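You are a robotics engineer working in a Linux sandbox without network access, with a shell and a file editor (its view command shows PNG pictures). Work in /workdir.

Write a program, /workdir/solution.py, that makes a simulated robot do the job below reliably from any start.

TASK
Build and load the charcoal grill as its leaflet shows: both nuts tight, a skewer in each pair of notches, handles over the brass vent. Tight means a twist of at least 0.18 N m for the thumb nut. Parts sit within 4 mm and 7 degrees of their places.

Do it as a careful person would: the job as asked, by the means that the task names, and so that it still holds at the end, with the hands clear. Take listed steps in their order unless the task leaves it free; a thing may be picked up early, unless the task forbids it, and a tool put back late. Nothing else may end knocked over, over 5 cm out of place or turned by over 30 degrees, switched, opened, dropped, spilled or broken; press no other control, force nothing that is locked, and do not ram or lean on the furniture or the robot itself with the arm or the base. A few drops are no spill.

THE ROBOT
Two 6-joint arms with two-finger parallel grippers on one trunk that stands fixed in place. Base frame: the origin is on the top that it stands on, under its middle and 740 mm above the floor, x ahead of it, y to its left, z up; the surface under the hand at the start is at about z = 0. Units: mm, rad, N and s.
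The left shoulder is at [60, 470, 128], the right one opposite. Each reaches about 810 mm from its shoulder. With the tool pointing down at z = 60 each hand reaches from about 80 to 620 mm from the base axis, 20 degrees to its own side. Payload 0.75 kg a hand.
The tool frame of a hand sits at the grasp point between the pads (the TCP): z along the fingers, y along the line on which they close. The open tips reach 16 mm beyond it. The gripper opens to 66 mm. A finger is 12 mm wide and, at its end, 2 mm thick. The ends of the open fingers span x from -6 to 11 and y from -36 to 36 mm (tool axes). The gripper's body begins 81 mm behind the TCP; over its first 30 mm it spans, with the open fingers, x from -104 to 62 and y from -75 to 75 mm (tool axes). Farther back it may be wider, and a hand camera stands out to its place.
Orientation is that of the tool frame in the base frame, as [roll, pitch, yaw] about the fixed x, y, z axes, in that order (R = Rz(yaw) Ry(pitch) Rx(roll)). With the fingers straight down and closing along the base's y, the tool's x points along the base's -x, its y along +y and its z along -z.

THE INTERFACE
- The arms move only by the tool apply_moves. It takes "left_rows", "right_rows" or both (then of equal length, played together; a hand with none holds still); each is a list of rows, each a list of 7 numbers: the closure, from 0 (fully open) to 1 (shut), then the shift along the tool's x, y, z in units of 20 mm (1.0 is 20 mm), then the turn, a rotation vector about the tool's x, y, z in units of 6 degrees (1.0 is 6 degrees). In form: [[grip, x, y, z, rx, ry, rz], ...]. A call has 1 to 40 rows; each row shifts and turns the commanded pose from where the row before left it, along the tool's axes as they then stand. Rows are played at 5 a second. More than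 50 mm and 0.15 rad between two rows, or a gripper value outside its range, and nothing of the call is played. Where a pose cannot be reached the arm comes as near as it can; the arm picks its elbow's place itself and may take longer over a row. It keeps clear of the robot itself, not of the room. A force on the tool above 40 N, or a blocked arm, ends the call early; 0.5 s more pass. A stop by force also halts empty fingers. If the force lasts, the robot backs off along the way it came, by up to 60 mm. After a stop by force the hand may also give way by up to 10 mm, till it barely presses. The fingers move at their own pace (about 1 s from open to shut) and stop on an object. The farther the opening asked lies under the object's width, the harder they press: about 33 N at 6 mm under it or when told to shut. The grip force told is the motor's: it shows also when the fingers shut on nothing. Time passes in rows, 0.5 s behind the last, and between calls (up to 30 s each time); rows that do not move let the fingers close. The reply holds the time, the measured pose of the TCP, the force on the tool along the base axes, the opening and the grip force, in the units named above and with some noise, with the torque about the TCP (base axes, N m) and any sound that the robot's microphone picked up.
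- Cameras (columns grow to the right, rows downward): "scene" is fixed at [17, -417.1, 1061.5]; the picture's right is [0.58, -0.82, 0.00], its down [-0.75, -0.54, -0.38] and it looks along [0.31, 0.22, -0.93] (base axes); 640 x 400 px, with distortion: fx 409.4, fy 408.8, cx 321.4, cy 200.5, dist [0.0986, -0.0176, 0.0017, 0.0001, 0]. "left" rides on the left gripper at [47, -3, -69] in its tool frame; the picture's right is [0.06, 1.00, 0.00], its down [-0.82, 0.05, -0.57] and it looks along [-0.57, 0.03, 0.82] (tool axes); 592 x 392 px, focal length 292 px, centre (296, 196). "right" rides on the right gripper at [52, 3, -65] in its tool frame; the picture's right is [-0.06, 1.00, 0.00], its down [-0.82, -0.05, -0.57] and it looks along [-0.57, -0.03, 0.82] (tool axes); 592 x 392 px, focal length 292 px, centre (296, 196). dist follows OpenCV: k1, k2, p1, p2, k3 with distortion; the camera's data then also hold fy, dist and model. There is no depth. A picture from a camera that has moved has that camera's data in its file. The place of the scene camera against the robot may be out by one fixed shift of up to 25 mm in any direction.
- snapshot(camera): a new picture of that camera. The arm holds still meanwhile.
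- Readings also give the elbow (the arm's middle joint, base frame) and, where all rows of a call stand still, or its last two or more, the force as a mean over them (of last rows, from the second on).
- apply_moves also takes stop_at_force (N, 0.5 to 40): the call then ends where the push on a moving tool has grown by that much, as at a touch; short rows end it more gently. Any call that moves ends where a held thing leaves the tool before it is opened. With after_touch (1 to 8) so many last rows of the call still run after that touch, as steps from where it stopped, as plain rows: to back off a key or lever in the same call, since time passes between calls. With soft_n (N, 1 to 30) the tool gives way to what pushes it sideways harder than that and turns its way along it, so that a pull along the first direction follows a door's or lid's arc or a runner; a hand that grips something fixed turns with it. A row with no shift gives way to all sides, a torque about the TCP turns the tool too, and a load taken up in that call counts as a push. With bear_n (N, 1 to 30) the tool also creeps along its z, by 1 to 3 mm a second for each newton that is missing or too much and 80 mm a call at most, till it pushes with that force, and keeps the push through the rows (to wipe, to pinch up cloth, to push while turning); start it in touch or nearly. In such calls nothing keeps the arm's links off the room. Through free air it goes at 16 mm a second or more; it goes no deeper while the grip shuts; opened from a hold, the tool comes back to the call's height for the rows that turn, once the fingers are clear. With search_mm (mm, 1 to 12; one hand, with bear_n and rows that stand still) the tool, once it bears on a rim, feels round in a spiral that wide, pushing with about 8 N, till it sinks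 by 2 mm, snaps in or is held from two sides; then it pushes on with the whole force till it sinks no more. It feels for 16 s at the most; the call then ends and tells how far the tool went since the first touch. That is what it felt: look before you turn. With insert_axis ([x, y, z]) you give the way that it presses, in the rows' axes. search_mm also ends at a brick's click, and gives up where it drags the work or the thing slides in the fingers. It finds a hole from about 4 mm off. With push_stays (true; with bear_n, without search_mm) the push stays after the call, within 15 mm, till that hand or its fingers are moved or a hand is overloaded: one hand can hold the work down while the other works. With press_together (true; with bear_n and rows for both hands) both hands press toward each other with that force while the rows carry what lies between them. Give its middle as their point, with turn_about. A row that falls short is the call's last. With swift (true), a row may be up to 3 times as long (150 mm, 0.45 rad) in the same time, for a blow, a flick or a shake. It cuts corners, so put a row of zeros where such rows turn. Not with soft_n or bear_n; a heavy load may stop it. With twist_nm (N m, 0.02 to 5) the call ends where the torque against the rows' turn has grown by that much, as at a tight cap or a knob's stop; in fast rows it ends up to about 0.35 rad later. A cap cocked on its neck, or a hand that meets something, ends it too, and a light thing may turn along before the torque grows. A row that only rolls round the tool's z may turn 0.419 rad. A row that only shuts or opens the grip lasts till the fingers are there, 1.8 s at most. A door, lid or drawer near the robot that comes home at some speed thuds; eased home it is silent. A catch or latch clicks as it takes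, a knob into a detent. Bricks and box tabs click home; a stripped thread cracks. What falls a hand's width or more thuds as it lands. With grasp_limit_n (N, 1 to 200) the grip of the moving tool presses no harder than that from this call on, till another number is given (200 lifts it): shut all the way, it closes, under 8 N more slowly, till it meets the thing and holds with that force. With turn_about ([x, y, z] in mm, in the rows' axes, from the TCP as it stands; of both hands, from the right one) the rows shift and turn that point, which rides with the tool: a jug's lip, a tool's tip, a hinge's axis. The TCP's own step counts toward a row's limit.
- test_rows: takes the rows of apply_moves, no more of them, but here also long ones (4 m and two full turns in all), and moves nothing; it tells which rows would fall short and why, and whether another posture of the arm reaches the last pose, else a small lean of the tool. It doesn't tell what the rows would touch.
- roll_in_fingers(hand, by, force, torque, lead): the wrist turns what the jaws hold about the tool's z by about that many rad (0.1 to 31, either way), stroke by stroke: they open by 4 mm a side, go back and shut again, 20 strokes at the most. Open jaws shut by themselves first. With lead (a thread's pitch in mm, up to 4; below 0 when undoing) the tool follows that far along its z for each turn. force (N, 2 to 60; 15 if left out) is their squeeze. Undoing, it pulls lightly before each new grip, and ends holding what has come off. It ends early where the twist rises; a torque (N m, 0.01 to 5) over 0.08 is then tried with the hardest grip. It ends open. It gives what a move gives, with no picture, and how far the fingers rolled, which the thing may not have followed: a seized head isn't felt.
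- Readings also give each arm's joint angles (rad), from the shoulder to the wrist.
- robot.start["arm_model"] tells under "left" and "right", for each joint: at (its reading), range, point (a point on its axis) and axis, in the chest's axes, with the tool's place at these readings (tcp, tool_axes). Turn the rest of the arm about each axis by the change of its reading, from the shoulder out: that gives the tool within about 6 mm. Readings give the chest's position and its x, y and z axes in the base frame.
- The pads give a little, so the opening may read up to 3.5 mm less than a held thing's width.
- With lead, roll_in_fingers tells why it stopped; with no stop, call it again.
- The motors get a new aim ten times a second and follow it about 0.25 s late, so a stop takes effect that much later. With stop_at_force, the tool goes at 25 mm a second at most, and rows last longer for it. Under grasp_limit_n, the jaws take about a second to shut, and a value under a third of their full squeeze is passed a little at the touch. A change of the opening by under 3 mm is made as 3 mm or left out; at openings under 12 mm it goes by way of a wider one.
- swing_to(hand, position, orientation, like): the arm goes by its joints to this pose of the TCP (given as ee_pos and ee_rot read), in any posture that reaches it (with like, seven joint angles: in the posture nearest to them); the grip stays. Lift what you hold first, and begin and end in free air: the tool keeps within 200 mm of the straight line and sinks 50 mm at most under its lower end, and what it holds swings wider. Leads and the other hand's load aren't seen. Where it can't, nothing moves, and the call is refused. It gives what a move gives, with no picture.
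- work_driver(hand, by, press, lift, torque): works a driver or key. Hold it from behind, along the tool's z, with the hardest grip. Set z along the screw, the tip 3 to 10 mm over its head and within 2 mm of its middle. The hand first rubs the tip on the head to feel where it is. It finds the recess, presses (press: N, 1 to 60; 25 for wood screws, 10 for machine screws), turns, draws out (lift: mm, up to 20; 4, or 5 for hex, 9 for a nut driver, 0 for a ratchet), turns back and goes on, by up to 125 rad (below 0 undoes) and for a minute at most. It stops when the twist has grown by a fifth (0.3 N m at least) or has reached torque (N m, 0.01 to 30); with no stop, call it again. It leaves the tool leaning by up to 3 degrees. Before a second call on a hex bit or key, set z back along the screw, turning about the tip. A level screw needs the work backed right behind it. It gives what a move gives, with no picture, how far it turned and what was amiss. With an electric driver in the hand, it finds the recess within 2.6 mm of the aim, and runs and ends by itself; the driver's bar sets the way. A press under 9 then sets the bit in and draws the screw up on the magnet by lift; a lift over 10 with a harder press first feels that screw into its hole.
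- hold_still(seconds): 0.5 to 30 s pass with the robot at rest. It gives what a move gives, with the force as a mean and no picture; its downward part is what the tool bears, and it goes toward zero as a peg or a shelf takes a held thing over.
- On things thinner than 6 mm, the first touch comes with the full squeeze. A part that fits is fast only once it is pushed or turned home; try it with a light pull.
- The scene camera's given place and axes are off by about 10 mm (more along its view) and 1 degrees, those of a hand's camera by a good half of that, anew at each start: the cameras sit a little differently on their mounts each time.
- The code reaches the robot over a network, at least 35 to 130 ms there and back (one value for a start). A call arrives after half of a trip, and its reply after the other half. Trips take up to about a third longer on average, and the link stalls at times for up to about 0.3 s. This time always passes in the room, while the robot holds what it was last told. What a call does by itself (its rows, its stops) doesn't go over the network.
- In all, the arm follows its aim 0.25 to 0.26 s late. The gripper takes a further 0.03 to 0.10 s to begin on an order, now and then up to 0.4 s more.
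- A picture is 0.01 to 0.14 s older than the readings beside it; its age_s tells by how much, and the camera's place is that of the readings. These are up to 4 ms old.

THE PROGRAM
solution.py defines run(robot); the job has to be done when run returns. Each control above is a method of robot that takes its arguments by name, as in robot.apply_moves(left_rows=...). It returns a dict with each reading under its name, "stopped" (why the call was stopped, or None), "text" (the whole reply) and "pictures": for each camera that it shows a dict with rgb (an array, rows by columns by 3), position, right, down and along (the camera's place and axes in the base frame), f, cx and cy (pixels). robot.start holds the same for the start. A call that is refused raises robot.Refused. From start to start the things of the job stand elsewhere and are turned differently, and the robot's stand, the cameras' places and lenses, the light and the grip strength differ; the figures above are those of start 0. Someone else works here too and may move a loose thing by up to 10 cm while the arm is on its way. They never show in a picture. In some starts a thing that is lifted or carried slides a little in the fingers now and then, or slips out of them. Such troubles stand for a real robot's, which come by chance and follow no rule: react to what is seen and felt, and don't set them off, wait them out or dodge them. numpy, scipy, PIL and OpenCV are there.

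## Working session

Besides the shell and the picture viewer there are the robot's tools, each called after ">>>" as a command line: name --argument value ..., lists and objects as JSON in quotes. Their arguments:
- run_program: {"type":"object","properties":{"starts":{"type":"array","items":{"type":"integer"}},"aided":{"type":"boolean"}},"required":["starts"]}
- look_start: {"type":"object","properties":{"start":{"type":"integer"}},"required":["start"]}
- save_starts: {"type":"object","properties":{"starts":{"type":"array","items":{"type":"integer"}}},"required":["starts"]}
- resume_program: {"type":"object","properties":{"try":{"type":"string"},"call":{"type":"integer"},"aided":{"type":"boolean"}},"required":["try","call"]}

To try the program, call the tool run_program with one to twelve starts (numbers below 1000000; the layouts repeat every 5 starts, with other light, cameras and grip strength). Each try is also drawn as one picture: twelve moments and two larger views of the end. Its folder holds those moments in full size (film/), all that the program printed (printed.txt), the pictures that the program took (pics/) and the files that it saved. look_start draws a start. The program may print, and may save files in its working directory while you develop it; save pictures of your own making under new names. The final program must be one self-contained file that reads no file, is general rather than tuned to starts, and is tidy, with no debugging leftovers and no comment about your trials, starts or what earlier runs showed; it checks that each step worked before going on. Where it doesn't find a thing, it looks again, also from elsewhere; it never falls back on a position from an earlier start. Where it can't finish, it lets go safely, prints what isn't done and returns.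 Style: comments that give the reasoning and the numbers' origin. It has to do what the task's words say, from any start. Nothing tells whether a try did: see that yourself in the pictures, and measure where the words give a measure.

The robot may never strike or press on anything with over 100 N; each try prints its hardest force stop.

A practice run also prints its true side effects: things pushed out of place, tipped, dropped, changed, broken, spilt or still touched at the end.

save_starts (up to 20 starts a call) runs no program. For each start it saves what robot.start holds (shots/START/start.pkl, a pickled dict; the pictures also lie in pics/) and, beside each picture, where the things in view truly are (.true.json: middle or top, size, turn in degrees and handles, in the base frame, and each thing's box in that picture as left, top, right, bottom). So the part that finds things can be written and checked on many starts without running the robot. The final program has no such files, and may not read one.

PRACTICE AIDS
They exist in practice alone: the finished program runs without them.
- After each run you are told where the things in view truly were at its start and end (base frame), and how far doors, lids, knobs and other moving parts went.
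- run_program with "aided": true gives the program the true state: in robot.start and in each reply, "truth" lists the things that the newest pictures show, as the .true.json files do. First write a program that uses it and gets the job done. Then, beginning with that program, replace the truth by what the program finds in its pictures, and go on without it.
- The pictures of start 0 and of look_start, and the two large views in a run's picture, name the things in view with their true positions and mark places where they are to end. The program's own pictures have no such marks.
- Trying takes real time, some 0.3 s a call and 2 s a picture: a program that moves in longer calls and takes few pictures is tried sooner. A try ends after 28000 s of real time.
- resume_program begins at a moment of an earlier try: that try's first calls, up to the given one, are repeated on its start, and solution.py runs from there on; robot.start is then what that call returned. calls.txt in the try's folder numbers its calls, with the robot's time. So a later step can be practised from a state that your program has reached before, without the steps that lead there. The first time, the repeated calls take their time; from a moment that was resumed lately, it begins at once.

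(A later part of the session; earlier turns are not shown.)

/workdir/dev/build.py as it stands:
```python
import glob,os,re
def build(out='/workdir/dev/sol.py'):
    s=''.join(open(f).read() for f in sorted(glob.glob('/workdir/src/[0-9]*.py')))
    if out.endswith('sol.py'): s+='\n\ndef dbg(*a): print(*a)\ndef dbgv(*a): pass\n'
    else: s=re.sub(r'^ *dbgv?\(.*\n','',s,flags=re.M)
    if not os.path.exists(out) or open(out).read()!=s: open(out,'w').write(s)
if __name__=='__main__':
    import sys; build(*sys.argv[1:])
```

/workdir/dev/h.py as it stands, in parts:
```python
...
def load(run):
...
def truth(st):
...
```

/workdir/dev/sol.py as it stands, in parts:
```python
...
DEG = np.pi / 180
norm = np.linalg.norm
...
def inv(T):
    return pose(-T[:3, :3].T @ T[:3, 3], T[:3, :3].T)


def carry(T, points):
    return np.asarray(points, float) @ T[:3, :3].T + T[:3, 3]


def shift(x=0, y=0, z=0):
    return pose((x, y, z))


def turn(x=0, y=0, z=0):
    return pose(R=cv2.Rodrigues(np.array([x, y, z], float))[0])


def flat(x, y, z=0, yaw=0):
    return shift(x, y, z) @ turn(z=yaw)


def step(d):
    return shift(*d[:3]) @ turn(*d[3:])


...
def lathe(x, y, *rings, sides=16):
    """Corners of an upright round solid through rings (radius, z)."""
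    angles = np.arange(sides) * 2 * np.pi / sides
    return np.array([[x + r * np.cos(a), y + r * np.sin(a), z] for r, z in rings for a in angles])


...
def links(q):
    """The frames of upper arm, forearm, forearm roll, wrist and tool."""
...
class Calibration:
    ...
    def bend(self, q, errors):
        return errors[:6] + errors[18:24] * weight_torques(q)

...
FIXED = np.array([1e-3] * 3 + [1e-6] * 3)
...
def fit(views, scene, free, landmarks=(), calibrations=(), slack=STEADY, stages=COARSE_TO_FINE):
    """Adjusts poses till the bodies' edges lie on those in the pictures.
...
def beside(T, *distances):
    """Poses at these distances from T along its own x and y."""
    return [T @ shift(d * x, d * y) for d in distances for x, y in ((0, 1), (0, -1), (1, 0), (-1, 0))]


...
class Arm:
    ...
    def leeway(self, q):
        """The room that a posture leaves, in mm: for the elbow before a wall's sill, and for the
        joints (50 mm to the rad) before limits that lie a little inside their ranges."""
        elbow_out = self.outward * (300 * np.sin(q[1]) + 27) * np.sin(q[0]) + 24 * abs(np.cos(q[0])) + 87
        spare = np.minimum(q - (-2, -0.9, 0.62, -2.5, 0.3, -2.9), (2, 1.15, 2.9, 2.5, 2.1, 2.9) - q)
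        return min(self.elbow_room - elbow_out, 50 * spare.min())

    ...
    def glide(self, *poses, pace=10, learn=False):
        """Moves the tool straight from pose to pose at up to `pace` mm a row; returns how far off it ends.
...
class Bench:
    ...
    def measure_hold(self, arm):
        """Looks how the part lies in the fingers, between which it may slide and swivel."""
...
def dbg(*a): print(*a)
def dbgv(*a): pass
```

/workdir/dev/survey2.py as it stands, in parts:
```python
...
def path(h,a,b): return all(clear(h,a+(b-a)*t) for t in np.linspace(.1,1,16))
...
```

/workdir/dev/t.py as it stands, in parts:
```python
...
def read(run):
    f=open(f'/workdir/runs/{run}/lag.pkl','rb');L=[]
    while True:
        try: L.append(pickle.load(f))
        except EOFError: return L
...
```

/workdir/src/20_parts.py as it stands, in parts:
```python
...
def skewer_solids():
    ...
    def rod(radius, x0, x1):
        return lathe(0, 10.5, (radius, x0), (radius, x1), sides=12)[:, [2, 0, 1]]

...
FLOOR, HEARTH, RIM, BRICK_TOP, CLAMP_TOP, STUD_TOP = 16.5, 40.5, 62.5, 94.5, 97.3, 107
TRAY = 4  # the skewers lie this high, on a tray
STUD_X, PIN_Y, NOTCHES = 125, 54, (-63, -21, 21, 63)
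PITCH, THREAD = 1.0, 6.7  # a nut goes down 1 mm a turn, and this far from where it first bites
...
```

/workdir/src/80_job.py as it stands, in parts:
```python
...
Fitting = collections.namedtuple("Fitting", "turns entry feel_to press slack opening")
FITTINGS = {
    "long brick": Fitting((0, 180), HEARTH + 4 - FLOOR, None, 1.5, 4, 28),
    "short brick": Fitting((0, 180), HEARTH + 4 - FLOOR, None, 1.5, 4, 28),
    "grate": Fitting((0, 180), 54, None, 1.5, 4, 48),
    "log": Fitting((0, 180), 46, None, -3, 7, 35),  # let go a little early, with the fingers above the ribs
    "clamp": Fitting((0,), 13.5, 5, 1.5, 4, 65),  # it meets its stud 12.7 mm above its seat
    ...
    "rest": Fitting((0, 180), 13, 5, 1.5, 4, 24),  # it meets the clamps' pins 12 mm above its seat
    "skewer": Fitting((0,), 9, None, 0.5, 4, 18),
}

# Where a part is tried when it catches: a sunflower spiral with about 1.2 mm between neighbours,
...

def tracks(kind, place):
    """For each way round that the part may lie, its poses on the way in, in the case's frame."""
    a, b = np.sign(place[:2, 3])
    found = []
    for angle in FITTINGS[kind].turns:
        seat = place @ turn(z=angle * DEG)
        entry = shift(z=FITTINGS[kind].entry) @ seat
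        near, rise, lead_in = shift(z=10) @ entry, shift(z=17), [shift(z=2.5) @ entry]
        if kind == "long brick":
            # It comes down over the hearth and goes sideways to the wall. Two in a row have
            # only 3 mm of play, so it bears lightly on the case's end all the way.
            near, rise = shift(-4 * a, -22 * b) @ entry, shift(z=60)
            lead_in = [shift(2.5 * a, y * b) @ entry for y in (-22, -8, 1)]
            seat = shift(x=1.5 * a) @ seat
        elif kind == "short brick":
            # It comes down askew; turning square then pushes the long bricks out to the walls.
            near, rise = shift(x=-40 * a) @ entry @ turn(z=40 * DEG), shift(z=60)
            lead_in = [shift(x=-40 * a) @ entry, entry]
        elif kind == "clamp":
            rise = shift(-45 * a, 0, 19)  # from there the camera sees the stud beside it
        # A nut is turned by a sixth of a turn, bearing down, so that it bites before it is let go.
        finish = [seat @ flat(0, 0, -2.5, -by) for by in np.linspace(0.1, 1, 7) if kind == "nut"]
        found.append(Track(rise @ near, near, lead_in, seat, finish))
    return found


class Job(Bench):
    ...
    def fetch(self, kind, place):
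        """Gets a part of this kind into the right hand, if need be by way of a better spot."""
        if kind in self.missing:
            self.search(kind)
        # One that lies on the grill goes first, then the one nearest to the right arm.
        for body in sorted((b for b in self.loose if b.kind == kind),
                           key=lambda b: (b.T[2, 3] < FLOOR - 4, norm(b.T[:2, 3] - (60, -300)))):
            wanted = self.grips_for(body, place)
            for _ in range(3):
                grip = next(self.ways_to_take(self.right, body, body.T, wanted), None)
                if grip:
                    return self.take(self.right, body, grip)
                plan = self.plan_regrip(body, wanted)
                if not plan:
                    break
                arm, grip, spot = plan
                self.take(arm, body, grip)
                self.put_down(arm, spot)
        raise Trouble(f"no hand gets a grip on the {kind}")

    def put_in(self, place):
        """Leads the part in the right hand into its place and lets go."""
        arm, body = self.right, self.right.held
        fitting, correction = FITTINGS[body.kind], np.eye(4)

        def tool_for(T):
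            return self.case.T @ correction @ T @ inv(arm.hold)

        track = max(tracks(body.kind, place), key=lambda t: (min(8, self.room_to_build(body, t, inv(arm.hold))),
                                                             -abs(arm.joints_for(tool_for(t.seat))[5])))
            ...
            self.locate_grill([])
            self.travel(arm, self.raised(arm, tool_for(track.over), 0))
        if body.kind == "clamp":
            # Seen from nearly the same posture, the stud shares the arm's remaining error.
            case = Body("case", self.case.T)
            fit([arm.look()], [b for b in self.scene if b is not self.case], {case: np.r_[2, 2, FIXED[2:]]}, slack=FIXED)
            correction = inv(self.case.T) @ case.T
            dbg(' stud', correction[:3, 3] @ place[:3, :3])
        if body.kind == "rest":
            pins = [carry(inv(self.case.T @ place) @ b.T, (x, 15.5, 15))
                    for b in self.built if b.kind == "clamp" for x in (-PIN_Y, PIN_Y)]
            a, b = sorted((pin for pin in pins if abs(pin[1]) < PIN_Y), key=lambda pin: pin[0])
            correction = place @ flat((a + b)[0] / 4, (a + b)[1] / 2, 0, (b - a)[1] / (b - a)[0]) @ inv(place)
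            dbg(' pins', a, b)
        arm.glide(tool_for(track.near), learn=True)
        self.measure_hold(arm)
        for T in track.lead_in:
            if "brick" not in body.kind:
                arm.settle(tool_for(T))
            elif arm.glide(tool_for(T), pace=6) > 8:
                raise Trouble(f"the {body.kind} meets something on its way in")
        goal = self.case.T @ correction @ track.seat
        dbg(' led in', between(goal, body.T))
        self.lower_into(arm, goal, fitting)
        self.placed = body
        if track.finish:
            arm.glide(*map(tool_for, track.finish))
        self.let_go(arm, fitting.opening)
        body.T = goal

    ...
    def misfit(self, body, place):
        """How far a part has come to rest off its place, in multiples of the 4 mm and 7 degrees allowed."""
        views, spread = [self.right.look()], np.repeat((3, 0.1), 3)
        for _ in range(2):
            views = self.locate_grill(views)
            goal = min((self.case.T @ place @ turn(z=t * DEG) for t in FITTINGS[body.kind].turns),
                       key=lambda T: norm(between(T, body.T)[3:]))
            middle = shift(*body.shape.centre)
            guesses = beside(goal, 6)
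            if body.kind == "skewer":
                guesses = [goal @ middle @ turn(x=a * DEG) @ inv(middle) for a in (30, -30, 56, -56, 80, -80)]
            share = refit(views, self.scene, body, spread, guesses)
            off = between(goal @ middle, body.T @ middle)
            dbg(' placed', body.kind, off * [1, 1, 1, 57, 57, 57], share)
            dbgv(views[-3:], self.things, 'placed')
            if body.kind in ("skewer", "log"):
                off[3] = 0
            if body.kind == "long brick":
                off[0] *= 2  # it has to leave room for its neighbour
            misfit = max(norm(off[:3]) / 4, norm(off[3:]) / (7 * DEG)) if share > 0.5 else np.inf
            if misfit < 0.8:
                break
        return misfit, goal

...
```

```bash
cd /workdir && cp -r src src_bak4 && cat dev/ed.py && cp dev/patch.py dev/patch_skewer.py && : > dev/patch.py && cd dev && cat > e1.py <<'EOF'
from ed import *
import inspect
f='/workdir/src/80_job.py'
s=open(f).read()
def rep(a,b):
    global s
    assert s.count(a)==1,(s.count(a),a)
    s=s.replace(a,b)
rep('''    "skewer": Fitting((0,), 9, None, 0.5, 4, 18),
}
''','''    "skewer": Fitting((0,), 9, None, -0.5, 4, 18),  # pressed down, it would see-saw on the near rest
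}

# Rests lie on the clamps' pins and skewers in the rests' notches: those points, in their own parts' frames.
BEARINGS = {"rest": ("clamp", [(x, 15.5, 15) for x in (-PIN_Y, PIN_Y)]),
            "skewer": ("rest", [(x, 0, 12) for x in NOTCHES])}
''')
rep('''def tracks(kind, place):
''','''def rolled(T, degrees):
    """A skewer's pose, turned about its rod."""
    return T @ shift(z=ROD) @ turn(x=degrees * DEG) @ shift(z=-ROD)


def tracks(kind, place):
''')
rep('''    found = []
    for angle in FITTINGS[kind].turns:
        seat = place @ turn(z=angle * DEG)
        entry''','''    seats, found = [place @ turn(z=angle * DEG) for angle in FITTINGS[kind].turns], []
    if kind == "skewer":
        # Its rod has 16 flats. Let go on the edge between two, it would start rolling.
        seats = [rolled(place, 10), rolled(place, -10)]
    for seat in seats:
        entry''')
rep('''            rise = shift(-45 * a, 0, 19)  # from there the camera sees the stud beside it
''','''            rise = shift(-45 * a, 0, 19)  # from there the camera sees the stud beside it
        elif kind == "skewer":
            lead_in = [shift(z=6) @ seat, shift(z=0.5) @ seat]
''')
rep('''        # One that lies on the grill goes first, then the one nearest to the right arm.
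        for body in sorted((b for b in self.loose if b.kind == kind),
                           key=lambda b: (b.T[2, 3] < FLOOR - 4, norm(b.T[:2, 3] - (60, -300)))):
''','''        # One that lies amiss on the grill has to be put right; else the nearest to the right arm is best.
        parts = sorted((b for b in self.loose if b.kind == kind), key=lambda b: norm(b.T[:2, 3] - (60, -300)))
        for body in [b for b in parts if b.T[2, 3] > FLOOR - 4] or parts:
''')
rep('''        if body.kind == "rest":
            pins = [carry(inv(self.case.T @ place) @ b.T, (x, 15.5, 15))
                    for b in self.built if b.kind == "clamp" for x in (-PIN_Y, PIN_Y)]
            a, b = sorted((pin for pin in pins if abs(pin[1]) < PIN_Y), key=lambda pin: pin[0])
            correction = place @ flat((a + b)[0] / 4, (a + b)[1] / 2, 0, (b - a)[1] / (b - a)[0]) @ inv(place)
            dbg(' pins', a, b)
        arm.glide(tool_for(track.near), learn=True)
        self.measure_hold(arm)
''','''        arm.glide(tool_for(track.near), learn=True)
        view = self.measure_hold(arm)
        if body.kind == "skewer":
            # The rests have lengthwise play, so they are measured in the same picture as the skewer.
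            fit([view], self.scene, {b: np.r_[2, FIXED[1:]] for b in self.built if b.kind == "rest"}, slack=FIXED)
            dbgv(view, self.things, 'rests')
        if body.kind in BEARINGS:
            correction = self.lined_up(place, *BEARINGS[body.kind]) @ inv(place)
''')
rep('''    def put_in(self, place):
''','''    def lined_up(self, place, bearer, points):
        """The place, moved onto the line through the two bearings that belong to it."""
        near, far = sorted((min(carry(inv(self.case.T @ place) @ b.T, points), key=lambda p: abs(p[1]))
                            for b in self.built if b.kind == bearer), key=lambda p: p[0])
        dbg(' pins', near, far)
        return place @ flat(*(near + far)[:2] * (0.25, 0.5), 0, np.arctan2(*(far - near)[1::-1]))

    def put_in(self, place):
''')
rep('''            middle = shift(*body.shape.centre)
            guesses = beside(goal, 6)
            if body.kind == "skewer":
                guesses = [goal @ middle @ turn(x=a * DEG) @ inv(middle) for a in (30, -30, 56, -56, 80, -80)]
            share''','''            middle = shift(*body.shape.centre)
            guesses = [rolled(goal, a) for a in (34, -34, 56, -56, 79, -79)] if body.kind == "skewer" else beside(goal, 6)
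            share''')
open(f,'w').write(s)
f='/workdir/src/20_parts.py'
s=open(f).read()
rep("lathe(0, 10.5, (radius","lathe(0, ROD, (radius")
rep("TRAY = 4  # the skewers lie this high, on a tray\n","TRAY, ROD = 4, 10.5  # the skewers lie this high, on a tray, and their rods this much higher\n")
open(f,'w').write(s)
EOF
python e1.py && python build.py && cat h.py | head -30; cat sum.sh; cat log.sh
```

```text
def sub(f,a,b,n=1):
    f='/workdir/'+f;s=open(f).read(); assert s.count(a)>=1,(f,a); open(f,'w').write(s.replace(a,b,n))
def cut(f,a,b,new):
    """replace from the start of a up to (not including) b; b None = end"""
    f='/workdir/'+f;s=open(f).read();i=s.index(a);j=len(s) if b is None else s.index(b,i);open(f,'w').write(s[:i]+new+s[j:])
import os;os.environ['OMP_NUM_THREADS']=os.environ['OPENBLAS_NUM_THREADS']='1'
import sys,pickle,json,time; sys.path.insert(0,'/workdir/dev')
import build;build.build()
import sol
from sol import *
cv2.setNumThreads(1)
np.set_printoptions(precision=2,suppress=True,linewidth=200)
def reading(o,h): return pose(o[h+'_ee_pos'],Rotation.from_euler('xyz',o[h+'_ee_rot']).as_matrix())
def load(run):
    log=pickle.load(open(f'/workdir/runs/{run}/log.pkl','rb'));s=log[0][2];out=[]
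    C={h:Calibration(shift(60,470 if h=='left' else -470,128),inv(reading(s,h))@View.stated_pose(s['pictures'][h])) for h in('right','left')}
    for i,(n,kw,o) in enumerate(log):
        if 'left_ee_pos' in o: last=o
        if n=='snapshot' and kw['camera']!='scene':
            h=kw['camera'];p=o['pictures'][h];p['rgb']=cv2.imread(f'/workdir/runs/{run}/'+p['rgb'])[...,::-1].copy()
            v=View(p,C[h]);v.h=h;v.i=i;v.opening=last[h+'_opening'];out.append(v)
    return out,C,log
NAMES={'grill case':'case','long firebrick':'long brick','short firebrick':'short brick','fire grate':'grate','charcoal log':'log','brick clamp':'clamp','skewer rest':'rest','tuna skewer':'skewer'}
def tobody(t):
    k=NAMES[t['name']];T=flat(*t['centre'][:2],t['foot_top_z'][0],(t['yaw']+(90 if k in('log','clamp','skewer') else 0))*DEG)
    return Body(k,T@shift(15) if k=='skewer' else T)
def truth(st):
    D={}
    for s in range(st%5,20,5):
        for c in('scene','left','right'):
            for t in json.load(open(f'/workdir/shots/{s}/pics/000_{c}.true.json'))['things']:
                if t['name'] in NAMES: D[(t['name'],*t['centre'])]=t
    B=[]
    for b in map(tobody,D.values()):
        if all(norm(b.T[:3,3]-o.T[:3,3])>10 for o in B):B.append(b)
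#!/bin/bash
# sum.sh run...: troubles and placings
for r in "$@"; do echo == $r; grep -E "placed|TROUBLE|TRUTH|END|GAVE|Error| survey " /workdir/runs/$r/dbg.txt | sed -e 's/  */ /g' -e 's/\([0-9]\.[0-9][0-9]\)[0-9]*/\1/g' -e 's/\. / /g' -e 's/\.\]/]/g' -e 's/\[ /[/' -e 's/ \[(.*//' | awk -v all=${ALL:-0} '/placed/{s=$0; sub(/.*\[/,"",s); sub(/\]/,"",s); split(s,v," "); if(!all && v[1]^2+v[2]^2<2^2 && v[4]^2+v[5]^2+v[6]^2<4^2) next} {print}' | cut -c1-140; done
#!/bin/bash
# usage: log.sh run [from] [to]  (no glide lines)
grep -v -e glide -e '^  *[~^]' -e '^    [a-z]' /workdir/runs/$1/dbg.txt | awk -v a=${2:-0} -v b=${3:-99999} '($1+0>=a && $1+0<=b) || $1+0==0' | sed -e 's/  */ /g' -e 's/\([0-9]\.[0-9][0-9]\)[0-9]*/\1/g' | cut -c1-${W:-200}
```

>>> resume_program --try "045_start32" --call 861 --aided true

```text
start 32: the program ran to its end; ended at 2049 s after 142 calls; force stops 0; side effects: none; picture: runs/048_start32/film.png
truly, at the start (base frame, mm): grill case middle [270.0, -140.0, 53.0], turned -98.0 degrees; long firebrick middle [256.0, 42.0, 39.0], turned 2.0 degrees; long firebrick middle [233.0, 103.0, 39.0], turned -13.0 degrees; long firebrick middle [447.0, 46.0, 39.0], turned 1.0 degrees; long firebrick middle [407.0, 100.0, 39.0], turned -6.0 degrees; short firebrick middle [231.0, 153.0, 39.0], turned -11.0 degrees; short firebrick middle [346.0, 173.0, 39.0], turned -23.0 degrees; fire grate middle [459.0, -471.0, 9.0], turned -86.0 degrees; charcoal log middle [497.0, -20.0, 13.0], turned 13.0 degrees; charcoal log middle [484.0, -153.0, 13.0], turned 9.0 degrees; charcoal log middle [489.0, -242.0, 13.0], turned -12.0 degrees; brick clamp middle [194.0, 246.0, 14.0], turned -117.0 degrees; brick clamp middle [589.0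, 129.0, 14.0], turned -58.0 degrees; skewer rest middle [382.0, -159.0, 10.0], turned -97.0 degrees; skewer rest middle [437.0, -166.0, 10.0], turned -90.0 degrees; tuna skewer middle [276.0, -363.0, 15.0], turned -89.0 degrees
truly, at the end (base frame, mm): grill case middle [270.0, -140.0, 53.0], turned -98.0 degrees; long firebrick middle [330.0, -93.0, 55.0], turned -98.0 degrees; long firebrick middle [210.0, -186.0, 55.0], turned 82.0 degrees; long firebrick middle [225.0, -79.0, 55.0], turned -97.0 degrees; brick clamp middle [255.0, -248.0, 95.0], turned -98.0 degrees; brick clamp middle [285.0, -31.0, 95.0], turned 82.0 degrees; skewer rest middle [324.0, -146.0, 107.0], turned -98.0 degrees; skewer rest middle [216.0, -133.0, 107.0], turned -98.0 degrees; tuna skewer middle [264.0, -75.0, 110.0], turned -98.0 degrees; tuna skewer middle [259.0, -117.0, 110.0], turned -97.0 degrees; tuna skewer middle [251.0, -158.0, 110.0], turned -98.0 degrees; tuna skewer middle [246.0, -199.0, 110.0], turned -97.0 degrees; thumb nut middle [253.0, -264.0, 105.0], turned 124.0 degrees; thumb nut middle [286.0, -16.0, 105.0], turned -176.0 degrees; pan support middle [375.0, 448.0, 55.0], turned -92.0 degrees; pan support middle [425.0, 446.0, 55.0], turned -92.0 degrees
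Trouble: the right arm was stopped in row 5 (right hand): the arm was blocked (upper arm on something outside); the commanded pose is now the measured one.
```

```bash
cd /workdir && W=170 dev/log.sh 048_start32 | grep -v -e ' check' -e ' grill' -e ' sight' | head -90; python - <<'EOF'
import pickle,sys
sys.path.insert(0,'/workdir/dev')
from h import *
j=pickle.load(open('/workdir/runs/048_start32/state17.pkl','rb'))[0];print(j.right.elbow_room)
f=open('/workdir/runs/048_start32/truth.pkl','rb');L=[]
while 1:
    try:L.append(pickle.load(f))
    except EOFError:break
for n,t in L[-3:]: print(n,[(x['centre'],x.get('tilt')) for x in t or [] if 'tuna' in x['name']])
EOF
```

```text
861 == STEP 16 skewer t 0 real 0 cpu 1
861 grip right 22 [7. 0.] [-80. 0. 5.]
869 gripped skewer 7.9
871 hold skewer [ 0.2 0. -0.9 -2.5 -0.3 0.4] 0.9 7.9
874 hold skewer [ 0.1 -0.1 -0.3 -0.3 0.3 -0.2] 0.71 7.9
876 hold skewer [-0.9 0.6 0.5 1. 1.4 0. ] 0.72 7.9
876 pins [-54. -0. 9.] [54. 0. 9.]
879 led in [-0.1 0.9 0.6 0. -0. 0. ]
880 lowered 0 0 0.67 [-0.1 0.6 0.6 0. -0. -0. ] 7.9
881 hold skewer [ 0.3 0.1 0.4 1.7 -0.7 0.2] 0.75 7.9
889 placed skewer [-0.4 0.2 -0.5 12. 0.1 -0.2] 0.84
889 == STEP 17 skewer t 1835.2 real 48 cpu 3
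889 grip right 22 [7. 0.] [-80. 0. 5.]
897 gripped skewer 7.4
899 hold skewer [ 0.6 0.2 -0.8 -4.3 -0.6 0.7] 0.86 7.4
900 !! apply_moves ['the right upper arm leant on something, up to 33 N', 'stops so far: 1', 'stopped in row 5 (right hand): the arm was blocked (upper arm on something o
900 TROUBLE the right arm was stopped in row 5 (right hand): the arm was blocked (upper arm on something outside); the commanded pose is now the measured one
903 spot [ 290.6 -408.7] 1
907 hold skewer [ 0.2 -0.1 0.1 1.2 -0.2 0.1] 0.9 7.4
913 grip right 22 [7. 3.] [-80. 0. 5.]
921 gripped skewer 7.9
923 hold skewer [ 0.2 -0.3 -0.3 -2.5 -0.6 0.3] 0.85 7.9
926 hold skewer [-0.6 -0.3 -0.1 -0.2 0.5 0. ] 0.79 7.9
928 hold skewer [-0.1 -0.2 -0.4 -1.4 0.6 -0.1] 0.79 7.9
928 pins [-54. -0.8 9. ] [54. 0. 9.]
930 led in [-0. 0.4 0.6 0. -0. -0. ]
931 lowered 0 0 1.22 [ 1. 0.2 1.2 -0. -0. 0. ] 7.9
932 hold skewer [ 1. 0. -0.8 0.1 -0.7 -0.2] 0.81 7.9
940 placed skewer [ 0.4 -0.5 -0.9 9.9 0.2 0.2] 0.81
940 == STEP 18 skewer t 1924.7 real 134 cpu 7
940 grip right 22 [7. 0.] [-80. 0. 5.]
949 gripped skewer 7.5
951 hold skewer [ 0.9 0.4 -1.1 -3.4 -1.7 1.1] 0.83 7.4
954 hold skewer [-0.5 0.1 0.5 -0.3 1.3 -0.2] 0.8 7.4
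956 hold skewer [ 0.3 -0. -0.3 -0.2 -0.2 0. ] 0.78 7.4
956 pins [-54. -0.7 9. ] [54. 0. 9.]
959 led in [-0.5 0.6 -0. 0. 0. 0. ]
960 lowered 0 0 0.07 [-0.6 0.2 0. 0. 0. 0. ] 7.4
961 hold skewer [-0.8 0.2 1.2 2.6 0.8 -0.2] 0.72 7.4
969 placed skewer [-2.5 -0.1 -0.6 9.1 0.2 -0.1] 0.86
969 == STEP 19 skewer t 1984.5 real 191 cpu 10
969 grip right 22 [7. 0.] [-80. 0. 5.]
978 gripped skewer 7.5
980 hold skewer [ 0.9 -0.1 -0.8 -3.4 -1.2 0.5] 0.88 7.5
983 hold skewer [-1. 0.2 0.5 0.1 1.5 0.2] 0.78 7.5
985 hold skewer [ 0.2 0.2 -0.1 0. 0.1 0.1] 0.79 7.5
985 pins [-54. -0.5 9. ] [54. 1. 9.]
987 led in [ 0.4 -0.3 1.3 0. -0. -0. ]
988 lowered 0 0 0.79 [ 0.2 -0.2 0.8 -0. -0. -0. ] 7.5
989 hold skewer [-0.1 -0. 0. 0.4 0.6 -0.1] 0.81 7.5
997 placed skewer [ -1.5 0.7 -0. -10.4 0. 0.7] 0.84
1003 == END t 2048.6 real 251
135.33541743029497
995 [([264.0, -75.0, 110.0], 11)]
997 [([264.0, -75.0, 110.0], 11), ([259.0, -117.0, 110.0], 11)]
1003 [([264.0, -75.0, 110.0], 11), ([259.0, -117.0, 110.0], 11)]
```

```bash
cd /workdir && ls runs/048_start32/ && sed -n '898,902p' runs/048_start32/calls.txt | cut -c1-300; python - <<'EOF'
import pickle,sys,glob
sys.path.insert(0,'/workdir/dev')
from h import *
j=pickle.load(open(glob.glob('/workdir/runs/048_start32/state17_*.pkl')[0],'rb'))[0];a=j.right
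print(a.q,a.elbow_room,a.leeway(a.q),a.calibration.errors[:12])
w=[b for b in j.room if b.kind=='wall'][1];print(w.T)
q=a.q+a.calibration.bend(a.q,a.calibration.errors)
L=links(q);B=a.calibration.shoulder@step(a.calibration.errors[6:12])
print('elbow',(B@L[1])[:3,3],'kink',carry(B@L[0],(0,0,300)),'in wall frame',carry(inv(w.T),(B@L[1])[:3,3]),carry(inv(w.T),carry(B@L[0],(0,0,300))))
EOF
grep -h "leant" runs/*/dbg.txt | cut -c1-120 | sort | uniq -c | sort -rn | head -5; grep -l "leant" runs/*/dbg.txt
```

```text
calls.txt
dbg.txt
film
film.png
lag.pkl
pics
printed.txt
solution.py
state16.pkl
state17.pkl
state17_901.pkl
state18.pkl
state19.pkl
state20.pkl
truth.pkl
v
898 1856.7 s apply_moves
899 1856.7 s snapshot
900 1858.5 s apply_moves
901 1858.8 s snapshot
902 1860.3 s hold_still
[ 0.31 -0.36  2.17  0.09  1.61  0.34] 127.33541743029497 -7.108719998947009 [ 0.02  0.   -0.   -0.06  0.01  0.03 -0.8   1.12 -0.03 -0.01  0.    0.  ]
[[  -0.03    1.      0.    365.77]
 [  -1.     -0.03    0.   -612.51]
 [   0.      0.      1.      0.  ]
 [   0.      0.      0.      1.  ]]
elbow [  12.68 -483.21  430.02] kink [ -40.26 -502.1   409.05] in wall frame [-120.02 -356.35  430.02] [ -99.75 -408.79  409.05]
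      1 919 !! apply_moves ['the right upper arm leant on something, up to 30 N', 'stops so far: 3', 'stopped in row 3 (right ha
      1 918 !! apply_moves ['the right upper arm leant on something, up to 31 N', 'hardest press of base, trunk or arm so far: 3
      1 917 !! hold_still ['the right upper arm leant on something, up to 30 N']
      1 916 !! apply_moves ['the right upper arm leant on something, up to 30 N']
      1 913 !! apply_moves ['the right upper arm leant on something, up to 10 N']
runs/045_start32/dbg.txt
runs/048_start32/dbg.txt
```

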